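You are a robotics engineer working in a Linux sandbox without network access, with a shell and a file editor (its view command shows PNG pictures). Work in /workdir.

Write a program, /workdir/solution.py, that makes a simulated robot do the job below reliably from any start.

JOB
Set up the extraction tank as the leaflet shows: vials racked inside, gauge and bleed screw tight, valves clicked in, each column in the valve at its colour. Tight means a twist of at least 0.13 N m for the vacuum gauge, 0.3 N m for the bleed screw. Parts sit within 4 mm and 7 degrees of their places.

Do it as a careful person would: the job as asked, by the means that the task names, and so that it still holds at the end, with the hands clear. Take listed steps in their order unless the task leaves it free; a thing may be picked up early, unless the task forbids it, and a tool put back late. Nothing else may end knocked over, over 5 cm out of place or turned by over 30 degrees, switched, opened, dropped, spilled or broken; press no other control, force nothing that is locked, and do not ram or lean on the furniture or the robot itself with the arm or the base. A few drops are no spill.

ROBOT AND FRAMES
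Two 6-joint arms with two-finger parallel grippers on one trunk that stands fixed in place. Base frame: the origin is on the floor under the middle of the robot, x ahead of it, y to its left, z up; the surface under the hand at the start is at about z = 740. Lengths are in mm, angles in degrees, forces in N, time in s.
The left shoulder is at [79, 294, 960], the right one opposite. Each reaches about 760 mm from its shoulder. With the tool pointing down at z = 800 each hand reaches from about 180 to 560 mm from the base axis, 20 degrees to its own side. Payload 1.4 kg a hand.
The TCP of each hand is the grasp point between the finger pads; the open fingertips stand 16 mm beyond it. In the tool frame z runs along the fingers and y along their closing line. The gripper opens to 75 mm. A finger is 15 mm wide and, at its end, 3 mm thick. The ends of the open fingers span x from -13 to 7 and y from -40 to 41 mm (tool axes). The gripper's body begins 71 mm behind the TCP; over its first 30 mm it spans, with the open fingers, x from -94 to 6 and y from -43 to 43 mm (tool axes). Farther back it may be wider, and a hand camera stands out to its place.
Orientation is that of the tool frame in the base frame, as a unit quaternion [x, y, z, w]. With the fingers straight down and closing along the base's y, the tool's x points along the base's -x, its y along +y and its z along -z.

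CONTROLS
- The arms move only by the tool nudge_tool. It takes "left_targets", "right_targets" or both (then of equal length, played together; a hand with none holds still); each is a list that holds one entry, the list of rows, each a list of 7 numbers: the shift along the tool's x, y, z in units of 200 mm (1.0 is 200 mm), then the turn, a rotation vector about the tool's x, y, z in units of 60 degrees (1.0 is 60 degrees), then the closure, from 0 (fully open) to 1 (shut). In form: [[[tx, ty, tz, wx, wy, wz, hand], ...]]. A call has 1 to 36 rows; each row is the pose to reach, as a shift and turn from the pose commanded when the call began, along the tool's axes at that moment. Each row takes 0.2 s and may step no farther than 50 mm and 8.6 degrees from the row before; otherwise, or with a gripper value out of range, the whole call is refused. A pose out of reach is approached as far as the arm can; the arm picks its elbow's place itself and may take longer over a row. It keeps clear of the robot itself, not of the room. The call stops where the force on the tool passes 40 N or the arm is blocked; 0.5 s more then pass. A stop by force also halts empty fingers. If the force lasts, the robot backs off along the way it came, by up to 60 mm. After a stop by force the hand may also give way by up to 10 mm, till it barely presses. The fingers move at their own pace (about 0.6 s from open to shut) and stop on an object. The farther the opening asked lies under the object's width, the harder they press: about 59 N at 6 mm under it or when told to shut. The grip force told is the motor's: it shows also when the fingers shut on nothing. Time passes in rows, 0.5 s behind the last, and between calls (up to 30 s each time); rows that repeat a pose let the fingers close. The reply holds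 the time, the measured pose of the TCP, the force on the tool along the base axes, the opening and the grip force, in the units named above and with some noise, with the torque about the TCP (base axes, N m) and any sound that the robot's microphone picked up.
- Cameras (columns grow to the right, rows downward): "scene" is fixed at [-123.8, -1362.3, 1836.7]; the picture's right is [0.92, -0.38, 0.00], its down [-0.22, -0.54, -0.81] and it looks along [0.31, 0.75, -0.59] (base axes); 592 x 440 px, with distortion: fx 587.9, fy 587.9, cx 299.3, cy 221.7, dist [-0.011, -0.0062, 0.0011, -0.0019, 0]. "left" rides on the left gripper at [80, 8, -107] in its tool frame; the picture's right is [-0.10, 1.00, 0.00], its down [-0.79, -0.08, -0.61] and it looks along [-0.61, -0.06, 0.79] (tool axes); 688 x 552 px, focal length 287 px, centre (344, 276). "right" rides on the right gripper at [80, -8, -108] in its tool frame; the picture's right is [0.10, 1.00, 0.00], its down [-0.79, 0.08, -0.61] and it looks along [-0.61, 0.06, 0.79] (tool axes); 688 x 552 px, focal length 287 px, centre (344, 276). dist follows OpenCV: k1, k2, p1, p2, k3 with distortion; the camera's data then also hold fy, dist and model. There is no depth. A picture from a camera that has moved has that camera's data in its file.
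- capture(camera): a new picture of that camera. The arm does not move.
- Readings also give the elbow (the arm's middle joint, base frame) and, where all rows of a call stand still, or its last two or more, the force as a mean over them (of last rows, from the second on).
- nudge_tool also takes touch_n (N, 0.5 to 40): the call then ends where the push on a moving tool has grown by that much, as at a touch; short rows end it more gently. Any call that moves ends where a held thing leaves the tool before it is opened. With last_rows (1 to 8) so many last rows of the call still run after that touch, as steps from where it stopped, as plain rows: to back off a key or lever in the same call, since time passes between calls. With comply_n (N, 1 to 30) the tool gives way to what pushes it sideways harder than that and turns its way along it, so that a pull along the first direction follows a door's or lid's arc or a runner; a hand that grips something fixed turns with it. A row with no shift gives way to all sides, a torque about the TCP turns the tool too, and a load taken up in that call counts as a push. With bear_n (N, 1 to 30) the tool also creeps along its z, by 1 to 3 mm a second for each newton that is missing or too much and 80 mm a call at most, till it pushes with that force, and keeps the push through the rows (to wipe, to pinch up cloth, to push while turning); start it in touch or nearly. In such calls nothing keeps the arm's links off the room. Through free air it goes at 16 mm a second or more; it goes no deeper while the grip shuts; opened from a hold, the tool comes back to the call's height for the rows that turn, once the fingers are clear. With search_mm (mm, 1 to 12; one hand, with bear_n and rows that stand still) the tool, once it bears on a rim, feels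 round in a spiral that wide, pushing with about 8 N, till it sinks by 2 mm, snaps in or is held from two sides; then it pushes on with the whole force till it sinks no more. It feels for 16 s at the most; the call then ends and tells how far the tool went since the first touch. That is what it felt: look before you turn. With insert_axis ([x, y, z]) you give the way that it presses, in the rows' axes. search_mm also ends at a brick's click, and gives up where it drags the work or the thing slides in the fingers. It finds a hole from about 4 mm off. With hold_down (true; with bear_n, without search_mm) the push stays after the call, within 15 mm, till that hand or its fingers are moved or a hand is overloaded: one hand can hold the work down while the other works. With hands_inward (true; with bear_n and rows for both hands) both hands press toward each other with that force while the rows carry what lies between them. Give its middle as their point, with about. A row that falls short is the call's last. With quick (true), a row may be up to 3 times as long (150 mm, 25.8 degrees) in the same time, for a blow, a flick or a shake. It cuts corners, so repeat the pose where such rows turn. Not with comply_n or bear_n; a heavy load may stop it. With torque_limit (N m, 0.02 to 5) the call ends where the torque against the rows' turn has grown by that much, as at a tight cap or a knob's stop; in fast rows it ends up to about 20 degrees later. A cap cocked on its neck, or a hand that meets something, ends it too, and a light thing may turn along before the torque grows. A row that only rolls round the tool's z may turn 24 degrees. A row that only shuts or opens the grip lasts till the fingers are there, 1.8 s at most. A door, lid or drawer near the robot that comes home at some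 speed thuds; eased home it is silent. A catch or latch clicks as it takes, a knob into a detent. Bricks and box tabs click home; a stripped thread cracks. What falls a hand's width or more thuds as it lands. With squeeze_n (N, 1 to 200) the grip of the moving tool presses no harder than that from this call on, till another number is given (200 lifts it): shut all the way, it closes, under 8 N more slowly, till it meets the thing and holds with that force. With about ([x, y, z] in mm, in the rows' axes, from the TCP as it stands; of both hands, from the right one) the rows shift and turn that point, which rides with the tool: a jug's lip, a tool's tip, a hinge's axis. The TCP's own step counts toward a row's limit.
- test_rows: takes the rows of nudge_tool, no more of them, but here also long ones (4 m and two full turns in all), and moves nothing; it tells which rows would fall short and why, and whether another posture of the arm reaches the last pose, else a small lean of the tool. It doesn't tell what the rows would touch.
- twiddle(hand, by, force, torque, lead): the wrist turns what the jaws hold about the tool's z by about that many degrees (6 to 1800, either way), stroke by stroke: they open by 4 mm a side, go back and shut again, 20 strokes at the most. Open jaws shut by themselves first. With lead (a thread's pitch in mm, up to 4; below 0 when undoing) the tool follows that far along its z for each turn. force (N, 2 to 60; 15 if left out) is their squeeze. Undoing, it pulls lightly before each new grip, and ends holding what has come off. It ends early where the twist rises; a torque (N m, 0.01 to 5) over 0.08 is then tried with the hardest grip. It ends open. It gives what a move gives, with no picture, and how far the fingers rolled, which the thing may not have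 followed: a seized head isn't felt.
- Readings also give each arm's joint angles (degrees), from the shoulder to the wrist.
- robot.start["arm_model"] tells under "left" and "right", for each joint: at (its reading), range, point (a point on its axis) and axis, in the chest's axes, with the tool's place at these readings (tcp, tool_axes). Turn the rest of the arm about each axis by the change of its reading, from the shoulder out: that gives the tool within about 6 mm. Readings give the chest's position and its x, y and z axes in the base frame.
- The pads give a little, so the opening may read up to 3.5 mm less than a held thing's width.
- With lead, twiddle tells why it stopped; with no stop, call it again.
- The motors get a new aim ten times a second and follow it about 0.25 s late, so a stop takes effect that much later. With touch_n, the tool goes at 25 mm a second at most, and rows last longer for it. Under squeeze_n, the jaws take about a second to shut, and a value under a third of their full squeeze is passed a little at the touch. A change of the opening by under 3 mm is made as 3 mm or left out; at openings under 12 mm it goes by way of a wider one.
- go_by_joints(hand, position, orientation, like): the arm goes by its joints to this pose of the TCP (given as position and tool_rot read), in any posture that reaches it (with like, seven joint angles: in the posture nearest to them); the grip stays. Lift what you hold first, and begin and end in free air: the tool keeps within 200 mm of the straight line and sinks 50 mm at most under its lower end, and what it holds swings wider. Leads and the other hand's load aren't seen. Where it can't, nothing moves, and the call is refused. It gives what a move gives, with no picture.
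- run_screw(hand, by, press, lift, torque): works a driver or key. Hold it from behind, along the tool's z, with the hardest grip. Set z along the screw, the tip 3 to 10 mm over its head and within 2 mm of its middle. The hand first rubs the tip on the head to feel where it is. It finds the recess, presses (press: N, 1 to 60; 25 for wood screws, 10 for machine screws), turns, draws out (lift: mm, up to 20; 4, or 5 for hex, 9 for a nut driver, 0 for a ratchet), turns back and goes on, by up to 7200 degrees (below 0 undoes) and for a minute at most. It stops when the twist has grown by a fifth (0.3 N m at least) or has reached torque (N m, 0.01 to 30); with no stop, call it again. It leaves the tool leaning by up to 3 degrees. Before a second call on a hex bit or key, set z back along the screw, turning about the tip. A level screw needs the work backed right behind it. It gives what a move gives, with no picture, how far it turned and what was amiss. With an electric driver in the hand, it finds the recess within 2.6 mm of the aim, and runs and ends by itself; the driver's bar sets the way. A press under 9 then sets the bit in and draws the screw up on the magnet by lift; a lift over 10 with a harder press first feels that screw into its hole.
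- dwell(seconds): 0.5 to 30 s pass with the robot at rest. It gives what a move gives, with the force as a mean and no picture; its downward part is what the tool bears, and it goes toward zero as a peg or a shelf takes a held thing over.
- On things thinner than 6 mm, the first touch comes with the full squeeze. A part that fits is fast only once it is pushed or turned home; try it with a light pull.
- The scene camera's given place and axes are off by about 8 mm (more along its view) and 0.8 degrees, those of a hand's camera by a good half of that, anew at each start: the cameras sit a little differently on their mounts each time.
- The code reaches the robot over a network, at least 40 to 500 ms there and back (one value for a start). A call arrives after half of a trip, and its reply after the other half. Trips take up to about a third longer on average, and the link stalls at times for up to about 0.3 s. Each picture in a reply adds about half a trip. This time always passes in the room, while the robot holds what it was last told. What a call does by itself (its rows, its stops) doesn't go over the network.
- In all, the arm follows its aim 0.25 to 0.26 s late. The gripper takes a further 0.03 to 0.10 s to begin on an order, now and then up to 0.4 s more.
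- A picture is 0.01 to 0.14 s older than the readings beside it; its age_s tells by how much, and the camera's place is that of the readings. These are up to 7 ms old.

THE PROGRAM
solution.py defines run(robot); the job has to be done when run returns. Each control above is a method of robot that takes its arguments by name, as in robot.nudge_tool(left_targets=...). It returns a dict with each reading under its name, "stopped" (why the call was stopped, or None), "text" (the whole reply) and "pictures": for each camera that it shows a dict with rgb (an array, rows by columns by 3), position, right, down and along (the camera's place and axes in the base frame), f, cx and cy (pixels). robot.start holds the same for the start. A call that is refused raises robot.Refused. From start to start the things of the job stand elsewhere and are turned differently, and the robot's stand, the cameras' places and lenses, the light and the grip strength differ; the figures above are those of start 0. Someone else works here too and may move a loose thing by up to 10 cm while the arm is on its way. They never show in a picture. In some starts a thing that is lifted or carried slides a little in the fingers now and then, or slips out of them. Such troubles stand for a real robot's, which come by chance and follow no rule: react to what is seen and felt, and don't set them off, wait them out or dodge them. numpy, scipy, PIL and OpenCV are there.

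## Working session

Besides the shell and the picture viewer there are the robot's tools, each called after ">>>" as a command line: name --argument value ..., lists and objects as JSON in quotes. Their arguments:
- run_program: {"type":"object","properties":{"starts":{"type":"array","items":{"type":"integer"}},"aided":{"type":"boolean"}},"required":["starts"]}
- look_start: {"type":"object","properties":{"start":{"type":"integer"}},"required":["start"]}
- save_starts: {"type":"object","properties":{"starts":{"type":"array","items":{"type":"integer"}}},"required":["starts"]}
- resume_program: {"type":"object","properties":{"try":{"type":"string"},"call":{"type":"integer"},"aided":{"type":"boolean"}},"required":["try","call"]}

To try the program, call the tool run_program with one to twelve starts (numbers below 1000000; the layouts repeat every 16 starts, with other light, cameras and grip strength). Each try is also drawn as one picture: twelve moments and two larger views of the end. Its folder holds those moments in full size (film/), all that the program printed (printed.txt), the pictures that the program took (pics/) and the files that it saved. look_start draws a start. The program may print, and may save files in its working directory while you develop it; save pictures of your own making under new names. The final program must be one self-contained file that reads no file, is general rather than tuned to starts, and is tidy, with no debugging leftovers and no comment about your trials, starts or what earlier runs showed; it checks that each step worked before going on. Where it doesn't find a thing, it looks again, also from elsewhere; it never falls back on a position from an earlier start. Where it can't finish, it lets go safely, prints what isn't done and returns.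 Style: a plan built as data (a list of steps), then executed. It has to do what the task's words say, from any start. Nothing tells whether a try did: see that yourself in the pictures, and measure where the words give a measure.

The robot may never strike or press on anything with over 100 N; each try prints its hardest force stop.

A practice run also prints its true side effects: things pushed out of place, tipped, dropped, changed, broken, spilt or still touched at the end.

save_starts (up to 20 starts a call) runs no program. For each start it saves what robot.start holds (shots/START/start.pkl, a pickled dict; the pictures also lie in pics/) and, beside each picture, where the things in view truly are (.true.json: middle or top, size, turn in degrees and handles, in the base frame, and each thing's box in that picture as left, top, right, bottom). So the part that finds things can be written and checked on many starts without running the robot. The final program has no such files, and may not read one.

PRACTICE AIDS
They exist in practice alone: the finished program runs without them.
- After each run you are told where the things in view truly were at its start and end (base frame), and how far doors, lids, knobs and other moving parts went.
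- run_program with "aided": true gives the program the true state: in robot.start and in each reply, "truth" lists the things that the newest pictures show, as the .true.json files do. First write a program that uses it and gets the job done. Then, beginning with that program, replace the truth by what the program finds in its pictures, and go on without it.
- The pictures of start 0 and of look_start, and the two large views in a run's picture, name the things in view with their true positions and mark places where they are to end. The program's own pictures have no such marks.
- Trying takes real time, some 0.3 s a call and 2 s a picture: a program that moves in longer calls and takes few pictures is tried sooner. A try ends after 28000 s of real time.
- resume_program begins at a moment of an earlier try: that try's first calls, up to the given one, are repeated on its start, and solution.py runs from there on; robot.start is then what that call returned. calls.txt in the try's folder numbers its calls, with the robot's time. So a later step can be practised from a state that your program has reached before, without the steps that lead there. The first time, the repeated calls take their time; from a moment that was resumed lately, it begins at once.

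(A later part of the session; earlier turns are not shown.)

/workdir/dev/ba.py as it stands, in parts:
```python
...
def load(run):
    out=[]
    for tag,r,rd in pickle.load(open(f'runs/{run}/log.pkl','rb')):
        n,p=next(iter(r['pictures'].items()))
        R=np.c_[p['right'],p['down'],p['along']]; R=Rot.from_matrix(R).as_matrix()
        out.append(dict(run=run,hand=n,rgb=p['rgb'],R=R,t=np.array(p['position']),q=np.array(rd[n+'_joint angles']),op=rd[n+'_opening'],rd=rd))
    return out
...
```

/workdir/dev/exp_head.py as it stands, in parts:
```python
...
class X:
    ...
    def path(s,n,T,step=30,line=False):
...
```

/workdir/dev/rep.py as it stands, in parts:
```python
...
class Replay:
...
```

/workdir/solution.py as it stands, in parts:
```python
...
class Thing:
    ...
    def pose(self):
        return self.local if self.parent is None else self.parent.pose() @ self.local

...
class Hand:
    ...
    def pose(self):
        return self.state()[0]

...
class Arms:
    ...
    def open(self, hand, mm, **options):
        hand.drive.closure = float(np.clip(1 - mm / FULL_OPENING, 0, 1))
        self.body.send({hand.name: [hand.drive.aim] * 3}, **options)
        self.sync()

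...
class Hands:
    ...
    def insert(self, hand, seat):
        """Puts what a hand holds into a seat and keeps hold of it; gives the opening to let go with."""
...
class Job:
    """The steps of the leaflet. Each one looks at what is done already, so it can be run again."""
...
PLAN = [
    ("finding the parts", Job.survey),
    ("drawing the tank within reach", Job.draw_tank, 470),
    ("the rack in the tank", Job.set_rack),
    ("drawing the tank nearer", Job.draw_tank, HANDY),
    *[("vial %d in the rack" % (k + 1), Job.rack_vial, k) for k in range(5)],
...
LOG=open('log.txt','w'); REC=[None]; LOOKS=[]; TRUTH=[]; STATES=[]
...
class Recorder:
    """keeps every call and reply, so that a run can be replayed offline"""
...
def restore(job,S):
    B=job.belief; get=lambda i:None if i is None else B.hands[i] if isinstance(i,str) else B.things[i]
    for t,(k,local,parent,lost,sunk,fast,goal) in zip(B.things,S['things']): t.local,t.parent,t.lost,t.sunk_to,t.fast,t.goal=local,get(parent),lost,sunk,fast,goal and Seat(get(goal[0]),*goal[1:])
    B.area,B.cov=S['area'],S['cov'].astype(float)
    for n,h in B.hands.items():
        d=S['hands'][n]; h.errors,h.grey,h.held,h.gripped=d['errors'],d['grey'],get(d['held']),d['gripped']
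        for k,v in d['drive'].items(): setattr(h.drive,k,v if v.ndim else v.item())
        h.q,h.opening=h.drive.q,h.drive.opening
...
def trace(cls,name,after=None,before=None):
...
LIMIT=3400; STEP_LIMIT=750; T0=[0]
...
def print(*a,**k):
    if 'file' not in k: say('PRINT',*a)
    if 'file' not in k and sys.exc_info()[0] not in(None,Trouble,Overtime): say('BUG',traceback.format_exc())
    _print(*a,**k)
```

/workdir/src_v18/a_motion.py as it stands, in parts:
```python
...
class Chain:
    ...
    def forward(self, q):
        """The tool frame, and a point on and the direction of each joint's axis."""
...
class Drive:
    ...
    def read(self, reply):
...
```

View /workdir/v/a.png

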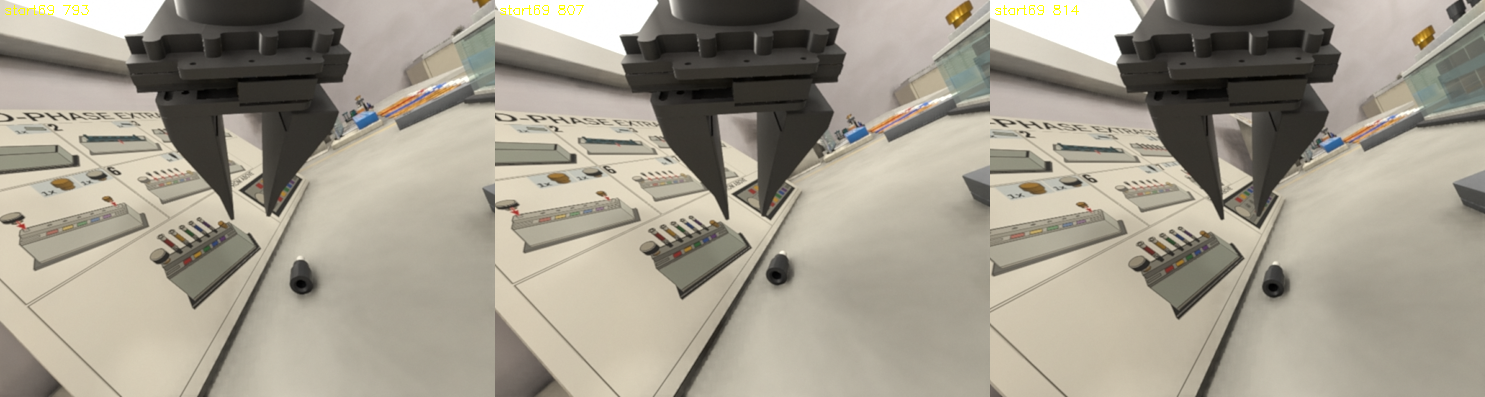

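```bash
cd /workdir; export OPENBLAS_NUM_THREADS=1; cat > dev/again.py <<'E'
"""again.py run step-name-part [src]: replays a step of a run offline with the run's own source, printing each move"""
import sys,pickle,os,glob
run,part=sys.argv[1:3]; sys.path.insert(0,'/workdir/dev'); import rep
os.chdir('/tmp'); exec(compile(open(f'/workdir/runs/{run}/solution.py').read(),'sol','exec'))
run=sys.argv[1]; LOG=sys.stdout
S=[s for n,s in pickle.load(open(f'/workdir/runs/{run}/states.pkl','rb')) if part in n][0]
R=rep.Replay(run); R.k=S['call']; robot=Recorder(R); robot.calls=[None]*R.k; job=Job(robot); restore(job,S); LIMIT=STEP_LIMIT=1e9
def f(s,r,b,h,path,*a,**k):
    T=h.forward(path[-1])[0]; d=h.drive
    return ['      move',h.name[0],T[:3,3],'miss',h.pose()[:3,3]-T[:3,3],'dq',np.degrees(h.q-path[-1]),'aim-q',np.degrees(d.aim-h.q),'band',np.degrees(d.lag[:,1])]
trace(Arms,'follow',f)
if len(sys.argv)>3: exec(open(sys.argv[3]).read())
step=[s for s in PLAN if part in s[0]][0]
try: step[1](job,*step[2:])
except (rep.End,Trouble) as e: print('END',e)
E
python dev/again.py 018_start69 "valve 5" 2>&1 | cut -c1-220 | head -40; sed -n 1,94p src/a_motion.py | grep -n "DEAD_BAND\|SPRINGS\|BACKLASH"
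```

```text
 789     0  plan valve [695.4  35.4 747. ] axis [-0.2  1.  -0. ] left a-45 w14 [ 4.6  0.  27.3] cost 27.1 STOP [370.1  21.4 745.3] strip  1.4s
 790  1649       move r [ 270.3 -439.9 1000. ] miss [-0.9  2.3  1.4] dq [ 0.6 -1.   0.6 -0.3  0.5  0.1] aim-q [-1.1 -0.7  0.5  0.4  0.1 -1. ] band [0.4 0.9 0.5 0.6 0.5 0.3]
 792  1659       move l [692.3  50.4 800.2] miss [ 2.9 -5.3 11.4] dq [ 0.4 -0.9  0.2 -1.1  0.2  0.3] aim-q [-0.1  1.9 -0.9  0.3 -0.6 -0.5] band [0.3 1.2 0.4 0.5 0.5 0.2]
 793  1659   look l 
 794  1661       move l [692.2  50.4 778. ] miss [-1.  -0.1 -3.5] dq [-0.   0.4 -0.1  0.1 -0.3  0. ] aim-q [-0.7  1.5 -0.7  0.1  0.6 -0.5] band [0.3 1.2 0.4 0.5 0.5 0.2]
 795  1662       move l [691.1  50.3 788.3] miss [-1.8  2.7 -3. ] dq [-0.2  0.1  0.   0.7  0.  -0. ] aim-q [-0.6 -1.  -0.8  0.5  0.6 -0.5] band [0.3 1.2 0.4 0.3 0.5 0.2]
 796  1663       move l [692.2  50.4 778.1] miss [2.2 0.8 5.4] dq [-0.2 -0.5  0.1 -0.2 -0.2 -0.2] aim-q [ 0.2  2.  -0.1  0.1  0.8 -0.3] band [0.4 1.3 0.4 0.3 0.5 0.2]
 797  1664       move l [694.3  51.2 797.3] miss [ -3.3   1.2 -11.9] dq [0.  0.9 0.1 0.1 0.1 0. ] aim-q [ 0.2 -1.6 -0.9  0.6  0.7 -0.4] band [0.4 1.5 0.4 0.3 0.5 0.2]
 798  1665       move l [692.2  50.3 778.1] miss [ 1.9 -0.8  7.3] dq [ 0.1 -0.6 -0.  -0.   0.4 -0.1] aim-q [ 0.1  2.  -0.1  0.1  0.4  0.3] band [0.4 1.6 0.4 0.3 0.5 0.3]
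 799  1667       move l [694.1  49.7 799.2] miss [-0.2 -0.3  2.5] dq [ 0.  -0.5  0.7 -0.5  0.1  0.1] aim-q [ 0.1 -0.7 -1.6  1.1  0.4  0.2] band [0.4 1.5 0.5 0.3 0.5 0.3]
 800  1668       move l [692.2  50.3 778.1] miss [-0.8  0.6 -4.7] dq [ 0.   0.7 -0.7  0.5  0.2  0.1] aim-q [-0.7  1.6 -0.9 -0.2 -0.9  0.1] band [0.4 1.4 0.5 0.4 0.6 0.3]
 801  1669       move l [691.3  51.  787.3] miss [ 0.7 -0.9  3.3] dq [ 0.  -0.3  0.1 -0.2 -0.1  0. ] aim-q [-0.7 -0.9 -1.1  0.9 -0.8  0.1] band [0.4 1.4 0.5 0.4 0.6 0.3]
 802  1671       move l [692.2  50.4 757.7] miss [ 6.2 -2.1 13.3] dq [-0.1 -0.6 -0.7 -0.4 -0.1 -0. ] aim-q [-0.6  2.5 -0.4  0.4 -0.6 -0.4] band [0.4 1.4 0.5 0.4 0.6 0.3]
 803  1672       move l [692.2  50.3 778.1] miss [ -4.1   2.3 -11.4] dq [-0.1  0.8  0.3  0.3 -0.  -0. ] aim-q [ 0.1 -1.6 -0.4  0.5  0.4 -0.4] band [0.4 1.4 0.4 0.4 0.6 0.3]
 804  1673       move l [692.2  50.3 757.8] miss [ 2.6 -1.1  7.4] dq [ 0.  -0.4 -0.4  0.2  0.  -0. ] aim-q [ 0.1  1.7 -0.8 -0.5  0.4 -0.4] band [0.4 1.4 0.4 0.4 0.6 0.3]
 805  1674       move l [692.2  50.3 778.1] miss [ 0.9 -0.9  1. ] dq [ 0.  -0.1  0.2 -0.5  0.  -0.1] aim-q [ 0.1 -1.5 -0.6  1.1  0.4 -0.3] band [0.4 1.4 0.4 0.4 0.6 0.3]
 805  1674 PRINT Trying again, since the fingers don't get round the valve.
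Trying again, since the fingers don't get round the valve.
 805  1674  plan valve [695.3  35.5 746.9] axis [-0.2  1.   0. ] left a-38 w14 [ 4.3  0.  27.8] cost 27.1 STOP [370.1  21.4 745.3] strip  1.3s
 806  1677       move l [692.8  47.9 799.9] miss [0.6 0.1 5.4] dq [ 0.  -0.5 -0.4  0.8  0.2 -0.1] aim-q [-0.7 -1.  -0.2 -0.7 -1.   0.3] band [0.4 1.4 0.4 0.5 0.6 0.3]
 807  1677   look l 
 808  1679       move l [693.8  46.6 776.2] miss [-0.2  1.3 -2.7] dq [-0.2  0.1  0.5 -0.8 -0.3  0.5] aim-q [-0.5  1.6 -1.6  1.1 -0.7 -0.8] band [0.4 1.4 0.5 0.6 0.6 0.4]
 809  1680       move l [693.7  46.6 755. ] miss [ 1.2 -1.4  4.1] dq [ 0.  -0.3 -0.1 -0.  -0.2 -0.2] aim-q [ 0.2  1.9 -1.4 -0.1  0.7 -0.6] band [0.4 1.4 0.5 0.6 0.6 0.3]
 810  1681       move l [693.7  46.6 776.1] miss [-1.5  1.2 -2.6] dq [ 0.   0.1 -0.2  0.8  0.4  0. ] aim-q [-0.6 -1.1 -0.2  0.3  0.3  0.1] band [0.4 1.4 0.5 0.5 0.6 0.3]
 811  1682       move l [693.7  46.6 755. ] miss [ 6.  -2.3 12.2] dq [-0.1 -0.7 -0.1 -1.3 -0.3  0.1] aim-q [-0.5  2.4 -1.2  0.7 -0.6  0. ] band [0.4 1.4 0.5 0.5 0.6 0.3]
 812  1684       move l [693.7  46.6 776.1] miss [-0.2 -0.1 -7.5] dq [ 0.   1.  -0.5 -0.3  0.1 -0.1] aim-q [ 0.1 -2.1  0.3  0.6  0.2 -0.5] band [0.4 1.5 0.6 0.5 0.6 0.3]
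 812  1684 PRINT Trying again, since the fingers don't get round the valve.
Trying again, since the fingers don't get round the valve.
 812  1684  plan valve [701.4  35.1 747.4] axis [-0.1  1.   0. ] NO PLAN  0.5s
 812  1684  plan valve [701.4  35.1 747.4] axis [-0.1  1.   0. ] left a-38 w14 [ 4.3  0.  27.8] cost 30.3 STOP [370.1  21.4 745.3] strip TIGHT 0.8s
 813  1686       move l [693.7  46.6 801. ] miss [ 1.5 -2.7  9. ] dq [ 0.1 -0.7 -0.1 -0.1 -0.3 -0.1] aim-q [ 0.  -1.3  0.3  0.7 -0.7  0.3] band [0.4 1.4 0.6 0.5 0.6 0.3]
 814  1686   look l rac0.50
 814  1686 PRINT Trying again, since there is no room for the hand at the valve.
Trying again, since there is no room for the hand at the valve.
 814  1686  plan valve [705.3  34.3 747.1] axis [-0.1  1.   0. ] NO PLAN  0.5s
 814  1686  plan valve [705.3  34.3 747.1] axis [-0.1  1.   0. ] NO PLAN TIGHT 0.5s
 814  1686  plan green [555.5 137.3 774.6] axis [0. 0. 1.] left a30 w15 [ 0.  0. 60.] cost 4.8 STOP [562.2  22.7 745.5] strip  1.2s
 814  1686  plan purple [477.1  85.9 780. ] axis [0. 0. 1.] left a-15 w15 [ 0.  0. 32.] cost 4.1 STOP [514.2  22.4 745.4] strip  1.7s
 814  1686  plan red [495.  154.  774.6] axis [ 0. -0.  1.] left a30 w15 [ 0.  0. 60.] cost 4.8 STOP [562.2  22.7 745.5] strip  1.3s
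 814  1686 PRINT END no hand can bring the valve to its place
13:SPRINGS = np.array([80.0, 80.0, 80.0, 10.0, 10.0, 10.0])     # N m per radian
14:DEAD_BAND = np.radians([0.43, 0.86, 0.6, 0.6, 0.4, 0.52])    # first guess, refined while moving
15:BACKLASH = np.radians([0.15, 0.06, 0.0, 0.05, 0.08, 0.06])
```

```bash
cd /workdir; export OPENBLAS_NUM_THREADS=1; sed -n 1,75p src/e_room.py; for d in runs/018_start*; do awk -v d=$d '/STEP/{s=$0} / plan /{p=$0} /get round/{print d, s; print "   ",p; print "   ",$0}' $d/log.txt | cut -c1-170; done
```

```text
# ---------------------------------------------------------------- keeping clear

AMPLE = 20.0                                      # more clearance than this is of no interest
WRIST_MOTOR = [0, 25, 50, 72]                     # how far the middle of it stands out along the fifth axis
LIFT = np.radians([0, -6, 0, 3, 0, 0])            # a change of posture that raises the hand
ROAM = np.radians([9, 6, 12, 14, 12, 18])         # how far a detour strays at each bend


class Room:
    """What one hand, and what it carries, has to keep clear of."""

    def __init__(self, belief, hand, without=(), alone=False):
        self.hand, self.area = hand, belief.area
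        self.floor = min([BENCH] + [apply(thing.pose(), thing.shape.extremes)[:, 2].min() for thing in without])
        solids = [(thing.shape, thing.pose()) for thing in belief.known() if thing not in without and thing.root() is not hand]
        solids.append((TRUNK, np.eye(4)))
        self.solids = [(shape, inverse(T)) for shape, T in solids]
        self.boxes = np.array([np.sort(apply(T, shape.extremes), 0)[[0, -1]] for shape, T in solids])
        other = belief.other(hand)
        T, joints, axes = other.state()
        links = [spaced(a, b, 40) for a, b in zip(joints[1:4], joints[2:5])] + [joints[4] + 20 * other.side * axes[4]]
        self.balls = np.vstack(links + [apply(T, [[-44, 0, -150], [-50, -25, -80], [-50, 25, -80], [0, 0, -25], [50, 0, -115]])])
        if alone:
            self.balls = self.balls[:0]

    def distance(self, points, margins=0.0):
        """The least distance of some points from the surroundings, less their margins."""
        margins, points = np.broadcast_to(margins, len(points)), np.ascontiguousarray(points.T)
        low, high, height = points.min(1), points.max(1), points[2] - self.floor
        least = min(AMPLE, (height - margins).min() + 2)
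        if self.area is None:
            least = min(least, height.min() - 120)
        else:
            # Whatever stands around the job's own parts is taken to rise steeply.
            (_, right), (back, left) = self.area
            beyond = np.maximum(points[0] - back, np.maximum(points[1] - left, right - points[1])) - 20
            least = min(least, (np.maximum((height - 2.4 * beyond) / 2.6, height - 240) - margins)[beyond > 0].min(initial=AMPLE))
        apart = np.linalg.norm(np.maximum(np.maximum(self.boxes[:, 0] - high, low - self.boxes[:, 1]), 0), axis=1) - margins.max()
        for k in np.argsort(apart):
            if apart[k] > max(least, 0):
                break
            shape, into = self.solids[k]
            local = into[:3, :3] @ points + into[:3, 3:]
            near = (np.abs(local - shape.centre[:, None]) < (shape.half + max(least, 0) + margins.max())[:, None]).all(0)
            if near.any():
                least = min(least, (shape.distance(local[:, near].T) - margins[near]).min())
        for ball in self.balls[np.linalg.norm(self.balls - np.clip(self.balls, low, high), axis=1) < 65 + AMPLE]:
            least = min(least, np.linalg.norm(points - ball[:, None], axis=0).min() - 65)
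        return least

    def clearance(self, T, opening):
        """Of the hand at a frame; the farther from the fingertips, the more room is asked for."""
        cloud = gripper(round(opening), self.hand.side).cloud
        return self.distance(apply(T, cloud), 0.045 * (np.linalg.norm(cloud, axis=1) + 10))

    def arm_room(self, q, opening):
        """Of the forearm and the wrist at a posture, and of the hand from the robot's body."""
        T, joints, axes = self.hand.forward(q)
        wrist = apply(T, self.hand.chain.wrist)
        motor = wrist + np.outer(WRIST_MOTOR, self.hand.side * axes[4])
        links = np.vstack([spaced(joints[2], joints[3], 30), spaced(joints[3], wrist, 20), motor])
        return min(self.distance(links, 46.0), self.hand.trunk_room(q, opening) - 11)

    def passage(self, q, opening):
        """Of the hand, its forearm and its load at a posture."""
        T = self.hand.forward(q)[0]
        least = min(self.clearance(T, opening), self.arm_room(q, opening))
        held = self.hand.held
        return least if held is None else min(least, self.distance(apply(T @ held.local, held.shape.cloud)))

    def course(self, postures, mm=14.0):
        """Postures a short way apart along straight joint moves."""
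        out = []
        for a, b in zip(postures, postures[1:]):
runs/018_start64  865  1816 STEP column 5 in its valve
     865  1816  plan purple [380.5 137.2 781.3] axis [ 0. -0.  1.] right a-15 w15 [ 0.  0. 32.] cost 2.3   0.8s
     876  1840 PRINT Trying again, since the fingers don't get round the purple column.
runs/018_start68  671  1447 STEP valve 5 clicked in
     689  1482  plan valve [ 279.5 -125.5  748.8] axis [-0.  1. -0.] right a55 w14 [-2.5  0.  29.7] cost 6.4   0.5s
     698  1496 PRINT Trying again, since the fingers don't get round the valve.
runs/018_start68  671  1447 STEP valve 5 clicked in
     698  1496  plan valve [ 278.9 -122.7  746.8] axis [-0.  1. -0.] right a55 w14 [-2.5  0.  29.7] cost 9.1   5.1s
     705  1510 PRINT Trying again, since the fingers don't get round the valve.
runs/018_start68  743  1584 STEP column 1 in its valve
     743  1584  plan red [437.8 125.2 775. ] axis [-0. -0.  1.] right a30 w15 [ 0.  0. 60.] cost 2.8   0.7s
     750  1597 PRINT Trying again, since the fingers don't get round the red column.
runs/018_start69  789  1644 STEP valve 5 clicked in
     789  1644  plan valve [695.4  35.4 747. ] axis [-0.2  1.  -0. ] left a-45 w14 [ 4.6  0.  27.3] cost 27.1 STOP [370.1  21.4 745.3] strip  1.5s
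     805  1674 PRINT Trying again, since the fingers don't get round the valve.
runs/018_start69  789  1644 STEP valve 5 clicked in
     805  1674  plan valve [695.3  35.5 746.9] axis [-0.2  1.   0. ] left a-38 w14 [ 4.3  0.  27.8] cost 27.1 STOP [370.1  21.4 745.3] strip  1.2s
     812  1684 PRINT Trying again, since the fingers don't get round the valve.
runs/018_start73  637  1349 STEP valve 4 clicked in
     654  1391  plan valve [524.5  77.  746.3] axis [0. 1. 0.] left a55 w14 [-2.5  0.  29.7] cost 6.9   0.9s
     670  1418 PRINT Trying again, since the fingers don't get round the valve.
runs/018_start73  637  1349 STEP valve 4 clicked in
     670  1418  plan valve [524.5  76.8 746.2] axis [0. 1. 0.] left a55 w14 [-2.5  0.  29.7] cost 9.9   1.0s
     681  1432 PRINT Trying again, since the fingers don't get round the valve.
runs/018_start75  634  1319 STEP valve 3 clicked in
     634  1319  plan valve [343.5  42.2 746.4] axis [-1.   0.2  0. ] right a55 w14 [-2.5  0.  29.7] cost 10.0   1.5s
     645  1341 PRINT Trying again, since the fingers don't get round the valve.
runs/018_start87  624  1306 STEP valve 1 clicked in
     624  1306  plan valve [516.2 123.3 760.5] axis [ 0. -0.  1.] left a15 w14 [ 0.8  0.  30.4] cost 1.2   0.4s
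     632  1324 PRINT Trying again, since the fingers don't get round the valve.
```

```bash
cd /workdir; export OPENBLAS_NUM_THREADS=1; show(){ python dev/again.py 018_start$1 "$2" 2>&1 | awk -v a=$3 -v b=$4 '$1+0>=a && $1+0<=b' | sed 's/ band.*//' | cut -c1-200; echo; }; show 64 "column 5" 866 877; show 68 "valve 5" 690 712; show 68 "column 1" 744 751; show 73 "valve 4" 655 690; show 75 "valve 3" 635 646; show 87 "valve 1" 625 633
```

```text
 866  1824       move r [380.  137.5 862.7] miss [-1.7  4.4 -4.4] dq [ 0.1 -0.5  1.7 -2.2 -1.2  0.9] aim-q [ 0.4  1.6 -2.4  0.5  1.3 -0.8]
 867  1824   look r str0.58
 868  1826       move r [380.2 137.6 840.4] miss [ -3.1  -4.8 -14.8] dq [-0.   1.2  0.8  0.  -0.2 -0.1] aim-q [-0.3  0.4 -2.3  0.5  1.6 -0.7]
 869  1827       move r [377.1 133.  839.6] miss [ 2.1  3.2 14.2] dq [-0.  -0.5 -2.2  1.3  0.1 -0. ] aim-q [-0.3 -0.9 -0.7  0.4  1.5 -0.7]
 870  1828       move r [380.2 137.6 840.4] miss [ 0.2 -3.  -2.9] dq [-0.  -0.1  0.9 -0.3  0.5  0.1] aim-q [-0.2 -0.9 -1.5 -0.   1.   0. ]
 871  1830       move r [380.2 137.6 785.3] miss [0.5 1.8 2.1] dq [ 0.1  0.  -0.4  0.1  0.2 -0. ] aim-q [ 0.4  0.8 -1.  -0.1 -0.1 -0.7]
 872  1832       move r [380.2 137.6 840.4] miss [-0.5 -0.1 -3.1] dq [ 0.   0.   0.7 -0.5  0.1 -0.2] aim-q [-0.4 -0.9 -1.9  1.1 -0.1 -0.5]
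 873  1834       move r [380.2 137.6 785.3] miss [0.2 0.9 4.5] dq [ 0.  -0.4 -0.2  0.4 -0.  -0.1] aim-q [-0.4  1.2 -1.3 -0.  -0.1  0.4]
 874  1836       move r [380.2 137.6 840.4] miss [-0.3 -2.4 -7.8] dq [-0.2  0.5  0.7 -0.5 -0.3  0.2] aim-q [-0.2 -1.1 -2.4  1.2  0.1  0.2]
 875  1838       move r [380.2 137.5 785.3] miss [0.2 1.9 6.8] dq [ 0.1 -0.4 -0.6  0.6  0.   0.2] aim-q [ 0.4  1.2 -1.2 -0.3  1.1 -0.7]
 876  1840       move r [380.2 137.5 840.4] miss [1.5 3.4 9.1] dq [ 0.1 -0.6 -0.7  0.1  0.1 -0. ] aim-q [-0.3 -0.5 -1.7  1.1  1.  -0.5]
 876  1840 PRINT Trying again, since the fingers don't get round the purple column.
 876  1840  plan purple [380.8 137.2 781.3] axis [0. 0. 1.] right a30 w15 [ 0.  0. 60.] cost 2.9   0.8s
 877  1847       move r [377.9 134.1 862.4] miss [ 0.7 -0.8 -1.6] dq [-0.   0.3 -0.2  0.2  0.3  0.2] aim-q [-0.3  1.1 -0.9  0.  -0.3  0.1]

 690  1487       move r [ 279.2 -108.2  802.5] miss [ 2.2 -0.2  0.8] dq [-0.3  0.4 -0.8  0.7  0.  -0.5] aim-q [ 0.6  0.4  0.7 -1.   0.5  0.1]
 691  1487   look r rac0.21
 692  1489       move r [ 278.7 -105.6  778. ] miss [-0.4  2.4 -0.5] dq [ 0.4  1.3 -1.7  1.5  0.2  0.5] aim-q [ 0.3 -0.9  3.5 -2.6 -0.5 -0.4]
 693  1490       move r [ 278.7 -105.6  755.3] miss [1.8 6.  4.8] dq [ 0.4  0.3 -2.   1.8  0.2  0.5] aim-q [-0.7 -1.1  5.5 -4.2 -0.6 -1.3]
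 694  1492       move r [ 278.7 -105.6  778. ] miss [-1.2  2.3 -4.9] dq [ 0.4  1.5 -1.3  0.5  0.   0.4] aim-q [-0.8 -4.5  4.7 -1.6 -0.5 -1.2]
 695  1493       move r [ 278.7 -105.6  755.3] miss [-0.3  5.1  5.1] dq [ 0.5  0.3 -1.8  2.1 -0.1  0.4] aim-q [-1.2 -1.8  6.4 -4.7 -0.4 -1.6]
 696  1494       move r [ 278.7 -105.6  778. ] miss [-0.6  3.6 -3.2] dq [ 0.4  1.2 -1.5  0.6 -0.1  0.6] aim-q [-1.1 -5.7  6.  -2.2  0.5 -1.8]
 697  1495      <nudge_tool> stopped in row 3 (right hand): the force on the tool passed its limit at 40 N (the readings are from after the stop); the commanded pose is now the measured one stopped in
 697  1495       move r [ 278.7 -105.7  755.3] miss [-0.3  4.2  6. ] dq [ 0.4 -0.2 -1.3  1.7 -0.1  0.6] aim-q [ 0.1  0.1  0.  -0.  -0.   0.1]
 698  1496       move r [ 278.7 -105.6  778. ] miss [-0.8  3.6  1.3] dq [ 0.4  1.  -1.8  1.7  0.   0.7] aim-q [-0.9 -2.5  2.8 -1.2  0.4 -1. ]
 698  1496 PRINT Trying again, since the fingers don't get round the valve.
 698  1496  plan valve [ 279.  -122.7  746.8] axis [-0.  1. -0.] right a55 w14 [-2.5  0.  29.7] cost 9.8   0.7s
 699  1503       move r [ 278.7 -105.7  799.9] miss [-0.4  3.5 -5.7] dq [ 0.5  1.5 -1.2  0.1  0.1  0.3] aim-q [-1.4 -1.   4.  -2.3  0.4 -1.3]
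 700  1503   look r rac0.27
 701  1505       move r [ 278.6 -101.5  777.8] miss [-0.3 -0.7 -1.2] dq [-0.   0.5 -0.3  0.3 -0.  -0.1] aim-q [-1.3 -1.4  2.2 -2.6 -0.5 -0.5]
 702  1506       move r [ 278.6 -101.5  755.1] miss [1.6 2.8 4.6] dq [ 0.1 -0.7 -0.4  0.4  0.  -0.2] aim-q [-0.5 -0.6  2.5 -3.  -0.5 -0.3]
 703  1507       move r [ 278.6 -101.5  777.8] miss [ 0.4 -0.3  0.9] dq [-0.  -0.1  0.   0.1  0.1 -0. ] aim-q [-1.3 -3.   4.3 -2.  -0.6 -0.3]
 704  1508       move r [ 278.6 -101.5  755.1] miss [-0.4 -0.4  6.4] dq [ 0.  -0.5 -0.4  1.5  0.1  0.3] aim-q [-0.5 -0.2  2.8 -4.5 -0.8 -0.6]
 705  1510       move r [ 278.6 -101.5  777.8] miss [-0.5 -0.7  0.5] dq [-0.   0.   0.   0.2  0.   0.3] aim-q [-1.3 -3.   4.3 -2.2 -0.7 -1.4]
 705  1510 PRINT Trying again, since the fingers don't get round the valve.
 705  1510  plan valve [ 278.9 -122.6  746.7] axis [-0.  1. -0.] right a65 w14 [-3.2  0.  29.2] cost 9.2   6.1s
 706  1516       move r [ 276.5 -107.4  799.8] miss [2.9 2.9 0.2] dq [-0.1  0.2 -0.6 -0.2  0.2  0.1] aim-q [-0.3 -3.2  4.9 -3.   0.  -1.4]
 707  1516   look r rac0.26
 708  1518       move r [ 278.6 -107.3  800.4] miss [-3.8 -4.6 -3.6] dq [ 0.1  0.6  0.7  0.   0.1 -0.2] aim-q [-1.4 -1.5  2.3 -2.  -0.9 -0.3]
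 709  1520       move r [ 278.6 -107.3  778.4] miss [ 1.   2.1 -0.6] dq [-0.1  0.1 -0.4 -0.1 -0.3  0. ] aim-q [-1.3 -1.6  2.7 -3.  -0.6 -0.3]
 710  1521       move r [ 278.6 -107.3  756.9] miss [0.  1.3 0.4] dq [ 0.  -0.4  0.3 -0.5 -0.2  0.1] aim-q [-0.4 -1.2  4.3 -2.5  0.5 -0.5]
 710  1521   straddle (278 -107 756 y-269 p-25) err [-0.   1.3  0.4] open 28
 711  1522   grasp 12.7/14.4 55N
 712  1524       move r [ 278.4 -106.2  793. ] miss [-0.8 -2.   2.9] dq [-0.  -0.8  0.7  0.1  0.1 -0.1] aim-q [-1.2 -2.7  1.9 -1.7  0.3 -1.3]

 744  1591       move r [434.9 122.  856. ] miss [3.8 1.9 2.2] dq [-0.2  0.3 -0.9 -0.2 -0.   0.1] aim-q [ 0.3  0.4  0.3 -0.8  0.4  0.2]
 745  1591   look r 
 746  1592       move r [434.6 122.3 833.8] miss [-2.3 -1.8 -3.3] dq [ 0.1 -0.1  0.9 -0.3 -0.   0. ] aim-q [ 0.3  0.6  0.2 -0.5  0.4 -0.3]
 747  1594       move r [434.6 122.3 805.4] miss [0.5 1.  4.8] dq [ 0.  -0.1 -1.   1.  -0.  -0. ] aim-q [ 0.3  0.6  1.2 -1.6  0.4 -0.3]
 748  1595       move r [434.6 122.3 833.9] miss [ -3.3  -4.3 -11.7] dq [ 0.   0.7  0.9 -0.2  0.1 -0.2] aim-q [-0.4 -1.9 -0.3  0.4  0.4 -0.1]
 749  1596       move r [434.6 122.3 805.4] miss [3.5 3.9 7.4] dq [ 0.  -0.4 -0.5 -0.4  0.1 -0.1] aim-q [ 0.2  0.7  1.1 -1.   0.3  0.5]
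 750  1597       move r [434.6 122.3 833.9] miss [-0.7 -1.1  0.8] dq [-0.1 -0.6  1.  -0.6 -0.2 -0. ] aim-q [-0.3 -1.2 -1.3  0.9 -0.2  0.4]
 750  1597 PRINT Trying again, since the fingers don't get round the red column.
 750  1597  plan red [437.8 125.4 774.9] axis [-0.  0.  1.] right a30 w15 [ 0.  0. 45.] cost 3.1   0.8s
 751  1599       move r [434.6 122.3 855.9] miss [1.8 1.9 4.5] dq [-0.  -0.  -0.8  0.3  0.  -0. ] aim-q [-0.3 -1.2 -0.4  0.6  0.4  0.4]

 656  1402       move l [524.4  93.2 799.8] miss [-1.5  0.5 -3.2] dq [-0.   0.3  0.   0.1  0.1 -0.2] aim-q [-0.2  0.3 -1.   0.2 -0.1  0.4]
 657  1402   look l rac0.45
 658  1404       move l [524.6  93.7 777.4] miss [ 3.  -0.6  2.4] dq [ 0.  -0.  -0.5 -0.1  0.1  0. ] aim-q [-0.2  0.4 -0.5  0.3 -0.2  0.4]
 659  1405       move l [527.6  93.2 793.7] miss [-1.   0.2 -3.2] dq [-0.   0.6 -0.5  0.6  0.   0.1] aim-q [-0.2 -2.3 -1.4  1.1 -0.1  0.3]
 660  1406       move l [524.6  93.7 777.5] miss [ 2.  -0.2  2.5] dq [-0.1 -0.1 -0.4  0.1 -0.2 -0.1] aim-q [-0.1  0.2  0.1 -0.1  0.1 -0.1]
 661  1407       move l [524.6  93.7 755.1] miss [-1.5  0.1  4.6] dq [-0.  -0.8  0.4  0.6 -0.1  0.1] aim-q [ 0.7  0.9 -0.4 -0.7  0.7  0.3]
 662  1408       move l [524.6  93.7 777.5] miss [ 2.5 -1.4 -3.1] dq [ 0.2  0.6 -0.4 -0.8  0.2  0.1] aim-q [ 0.5 -2.2 -1.2  1.4  0.5 -0.2]
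 663  1410       move l [524.6  93.7 755.1] miss [ 1.6 -0.2  4.7] dq [ 0.  -0.5 -0.1  0.3  0.1 -0.2] aim-q [-0.3  1.1  0.  -0.4 -0.1 -0. ]
 664  1411       move l [524.6  93.7 777.5] miss [-3.2  1.  -2.5] dq [-0.1  0.3 -0.1  0.9 -0.  -0.2] aim-q [-0.2 -2.1  0.1  0.3 -0.1  0.6]
 665  1412       move l [524.6  93.7 755.1] miss [1.7 0.2 4.3] dq [-0.1 -0.5 -0.   0.2 -0.1  0.4] aim-q [ 0.7  1.3 -1.1 -1.2 -0.   0.2]
 666  1413       move l [524.6  93.7 777.5] miss [-1.6  0.7 -5.6] dq [-0.1  0.5  0.4 -0.7 -0.1 -0. ] aim-q [ 0.7 -2.3 -0.3  0.9  0.7 -0.2]
 667  1415       move l [524.6  93.7 755.2] miss [ 2.  -1.1  4.6] dq [ 0.1 -0.4 -0.4  0.4  0.1 -0. ] aim-q [ 0.6  1.4 -0.9 -1.1  0.6 -0.2]
 668  1416       move l [524.6  93.7 777.5] miss [-0.9  0.6 -2.9] dq [-0.   0.4 -0.1  0.1  0.1 -0.3] aim-q [-0.2 -2.4  0.   0.5 -0.2  0.1]
 669  1417       move l [524.6  93.7 755.2] miss [0.7 0.1 4.4] dq [-0.1 -0.6  0.3  0.  -0.2  0. ] aim-q [-0.1  1.7 -0.2 -1.2  0.1  0.5]
 670  1418       move l [524.6  93.7 777.5] miss [ 0.5 -0.4 -2.8] dq [ 0.1  0.2  0.2 -0.8  0.1  0.2] aim-q [ 0.6 -2.2 -1.3  1.3  0.7  0.2]
 670  1418 PRINT Trying again, since the fingers don't get round the valve.
 670  1418  plan valve [524.5  76.8 746.2] axis [0. 1. 0.] left a55 w14 [-2.5  0.  29.7] cost 9.9   1.0s
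 671  1421       move l [524.6  93.7 799.5] miss [-0.3 -0.2  0.6] dq [ 0.  -0.1  0.   0.1  0.1 -0.2] aim-q [-0.2 -2.  -1.3  1.1 -0.1  0. ]
 672  1421   look l rac0.47
 673  1423       move l [524.2  93.6 777.3] miss [ -1.8   0.4 -11.5] dq [ 0.   1.4 -0.1 -0.8  0.2 -0.2] aim-q [-0.2  0.1 -0.3  0.  -0.2  0.6]
 674  1424       move l [522.4  94.  779.8] miss [-3.2  0.5  4.7] dq [-0.  -0.8  0.3  1.3  0.  -0. ] aim-q [-0.2 -2.3 -0.6  0.5 -0.2  0.6]
 675  1425       move l [524.2  93.7 777.3] miss [5.5 0.  0.9] dq [-0.1  0.2 -0.5 -0.9  0.2 -0.2] aim-q [-0.1  0.5 -1.   0.1 -0.4  0.8]
 676  1426       move l [529.6  93.7 792.2] miss [-0.1 -0.   2.6] dq [-0.  -0.3 -0.   0.4 -0.   0.2] aim-q [-0.1 -2.2 -1.   0.8 -0.3  0.6]
 677  1427       move l [524.2  93.7 777.3] miss [ 0.3  0.4 -4. ] dq [-0.1  0.5  0.1 -0.7 -0.1  0.2] aim-q [ 0.7  0.3 -0.4  0.6 -0.2  0.4]
 678  1428       move l [524.2  93.7 754.9] miss [-1.9 -0.1  5.5] dq [ 0.  -0.7 -0.   1.4 -0.1  0.1] aim-q [ 0.7  1.  -1.1 -0.9  0.5 -0. ]
 679  1429       move l [524.2  93.7 777.3] miss [-1.  -1.3  2.7] dq [ 0.2 -0.2 -0.3  0.9  0.   0.1] aim-q [ 0.6 -2.3 -0.   0.4  0.4 -0. ]
 680  1431      <nudge_tool> stopped in row 4 (left hand): the force on the tool passed its limit at 40 N (the readings are from after the stop); the commanded pose is now the measured one stopped in 
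 680  1431       move l [524.2  93.7 754.9] miss [-1.4 -1.1  7.2] dq [ 0.2 -1.1  0.2  1.1  0.1  0.1] aim-q [-0.2  0.1  0.  -0.   0.1 -0. ]
 681  1432       move l [524.2  93.7 777.3] miss [-0.   0.6 -2.1] dq [-0.1  0.3 -0.1 -0.1  0.  -0.2] aim-q [-0.3 -1.7 -0.3  0.3 -0.4 -0.1]
 681  1432 PRINT Trying again, since the fingers don't get round the valve.
 681  1432  plan valve [524.4  76.8 746.2] axis [-0.  1. -0.] left a65 w14 [-3.2  0.  29.2] cost 10.8   0.9s
 682  1435       move l [524.2  92.  799.4] miss [0.4 0.2 1.5] dq [-0.1 -0.2  0.2 -0.2 -0.4  0. ] aim-q [ 0.6 -1.5 -0.5  0.5  0.7  0.3]
 683  1435   look l rac0.54
 684  1436       move l [524.   91.9 777.9] miss [-1.  -0.1 -2. ] dq [ 0.1  0.4 -0.3  0.4  0.1 -0.1] aim-q [ 0.5  0.9  0.6 -0.4  0.6  0.4]
 685  1438       move l [524.   91.9 756.5] miss [-1.   0.2 -0.9] dq [ 0.  -0.1  0.4 -0.3  0.1  0.1] aim-q [-0.3  1.   0.2 -0.2 -0.2  0.4]
 685  1438   straddle (524 91 756 y-269 p-25) err [-1.   0.2 -0.9] open 28
 686  1439   grasp 13.0/14.4 58N
 687  1441       move l [523.   91.9 791.7] miss [ 2.8 -0.6  4. ] dq [ 0.  -0.4 -0.  -0.4  0.   0.1] aim-q [-0.3 -1.2 -0.6  0.9 -0.2  0.3]
 688  1441   look l rac0.56 val0.98 shift [-1.3  0.1  0.6] 1.6deg
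 689  1449       move l [394.  -81.3 902.5] miss [-2.4  1.8 -7.7] dq [0.2 0.7 0.3 0.2 0.3 0.2] aim-q [ 0.3  0.6  0.  -0.2  0.2 -0.3]
 690  1449   look l rac0.45 via0.52 val0.99 shift [-0.4  0.   0.6] 0.6deg
 690  1449   carry (391 -80 894 y-15 p63) open 13.0 [ 0.8  3.9 18.1] lean 1.0
 690  1449   side look [ 0.8  3.9 18.1] -> [ 0.8  3.9 18.1] lean 1.0

 635  1329       move r [328.7  48.5 799.5] miss [2.2 5.6 3.7] dq [ 0.1  0.2 -1.3  0.2  0.2 -0.1] aim-q [ 0.4  0.4  0.7 -0.9  0.2 -0.4]
 636  1329   look r rac0.44
 637  1331       move r [328.2  48.4 777.6] miss [-1.8 -3.7 -1.4] dq [ 0.  -0.1  0.7  0.2 -0.1 -0.1] aim-q [ 0.3  0.6  1.  -1.1  0.3  0.2]
 638  1332       move r [326.5  44.5 790.2] miss [-1.  -1.9 -1.2] dq [ 0.   0.2 -0.   0.5 -0.   0. ] aim-q [ 0.3 -1.6  0.4 -0.1  0.3 -0.4]
 639  1334       move r [328.2  48.4 777.6] miss [1.3 3.9 1.1] dq [ 0.   0.1 -0.7 -0.2 -0.1  0. ] aim-q [ 0.3  0.4  1.1 -1.   0.3  0.2]
 640  1335       move r [329.6  52.3 792.7] miss [-1.2 -2.7 -1.4] dq [0.  0.  0.5 0.1 0.1 0. ] aim-q [ 0.3 -1.6  0.5 -0.1  0.3 -0.4]
 641  1336       move r [328.2  48.5 777.6] miss [ 0.3 -0.4  1.2] dq [-0.  -0.3  0.4 -0.2  0.1 -0.2] aim-q [ 0.3  0.7  0.9 -0.9  0.1 -0.3]
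 642  1337       move r [328.2  48.5 755.3] miss [-0.9 -2.9  1.9] dq [-0.  -0.3  0.4  0.6  0.1  0.3] aim-q [ 0.3  1.   0.  -1.5 -0.5  0. ]
 643  1338       move r [328.2  48.5 777.6] miss [ 0.2  1.6 -5.1] dq [ 0.   0.9 -0.7 -0.3 -0.2 -0.1] aim-q [ 0.3 -2.1  0.7 -0.2 -0.4 -0.4]
 644  1340       move r [328.2  48.5 755.3] miss [ 1.9  2.7 11.6] dq [ 0.1 -1.1 -0.3  0.9  0.9  0. ] aim-q [ 0.2  1.6  1.5 -2.2 -0.6  0. ]
 645  1341       move r [328.2  48.5 777.6] miss [ 3.3 -3.8 -1.7] dq [-0.6 -0.1  0.7 -0.7 -0.  -0.1] aim-q [ 0.3 -1.9  0.5  0.5 -0.4 -0.3]
 645  1341 PRINT Trying again, since the fingers don't get round the valve.
 645  1341  plan valve [343.5  42.1 746.5] axis [-1.   0.2  0. ] right a65 w14 [-3.2  0.  29.2] cost 10.4   1.6s
 646  1344       move r [328.9  45.4 799.4] miss [0.  4.7 4.3] dq [ 0.3 -0.2 -0.8  0.4  0.   0.3] aim-q [-0.  -1.7  1.4 -1.1 -0.4 -0.6]

 625  1311       move r [ 269.8 -439.6  999.6] miss [-1.4 -0.3  1. ] dq [ 0.2 -0.2  0.   0.2  0.7 -0.1] aim-q [-0.5 -0.7  0.3 -0.6  0.1 -0.4]
 626  1317       move l [514.2 123.8 822.6] miss [ 3.6 -4.2  3.6] dq [ 0.3  0.  -0.8 -0.2  0.1  0.2] aim-q [ 0.2  1.3 -0.9 -0.1  0.3 -0.3]
 627  1317   look l str0.46
 628  1319       move l [514.1 123.9 800.7] miss [-1.9 -0.1 -2.2] dq [ 0.   0.2  0.1  0.1 -0.2  0.1] aim-q [-0.6  1.1 -0.2 -0.2 -0.4 -1. ]
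 629  1320       move l [514.1 123.9 781.4] miss [1.6 0.8 2.1] dq [-0.1 -0.  -0.4  0.3 -0.  -0.1] aim-q [-0.4  1.1  0.2 -0.6  0.3 -0.8]
 630  1322       move l [514.1 123.9 800.7] miss [-6.2  3.4 -8.6] dq [-0.1  0.8  0.6  0.4  0.  -0. ] aim-q [ 0.4 -1.4 -1.2  0.9  0.3 -0.3]
 631  1323       move l [514.1 123.9 781.4] miss [ 5.8 -2.2  6.4] dq [-0.  -0.5 -0.4 -0.5  0.  -0. ] aim-q [ 0.4  1.5  0.3 -0.1  0.3 -0.2]
 632  1324       move l [514.1 123.9 800.7] miss [ 3.1 -1.5  3. ] dq [ 0.1 -0.  -0.6  0.   0.1 -0. ] aim-q [ 0.3 -1.3 -0.6  0.9  0.2 -0.2]
 632  1324 PRINT Trying again, since the fingers don't get round the valve.
 632  1324  plan valve [516.2 123.3 760.6] axis [-0.  0.  1.] left a15 w14 [ 0.   0.  25.5] cost 1.4   0.4s
 633  1326       move l [513.4 124.1 822.7] miss [ 0.2 -0.9  1.4] dq [ 0.  -0.1 -0.1  0.1 -0.2  0.1] aim-q [-0.5 -1.2 -0.5  0.8 -0.3 -0.4]
```

```bash
cd /workdir; export OPENBLAS_NUM_THREADS=1; python dev/show.py 018_start73 657,683 1.05; grep -h "straddle" runs/01[5-8]_*/log.txt | awk '{z=$6; p=$8; gsub(/[p)]/,"",p); s=$0; sub(/.*err \[/,"",s); sub(/\].*/,"",s); split(s,e," "); if(z<762){k=int((p+102.5)/5)*5-100; n[k]++; m[k]+=e[3]; v[k]+=e[3]^2}} END{for(k in n) printf "%d n=%d mean %.1f sd %.1f\n",k,n[k],m[k]/n[k],sqrt(v[k]/n[k]-(m[k]/n[k])^2)}' | sort -n
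```

```text
-40 n=2 mean 1.9 sd 0.6
-35 n=33 mean 1.5 sd 0.7
-30 n=1 mean 1.4 sd 0.0
-25 n=20 mean 0.9 sd 0.9
-15 n=5 mean 0.1 sd 0.6
-10 n=3 mean 0.1 sd 0.3
-5 n=2 mean 0.2 sd 0.6
0 n=17 mean 0.5 sd 1.1
15 n=14 mean 0.4 sd 1.1
25 n=3 mean 0.8 sd 0.8
30 n=11 mean 0.2 sd 1.4
40 n=3 mean 0.4 sd 0.1
45 n=17 mean 0.3 sd 0.9
50 n=16 mean -0.2 sd 0.9
```

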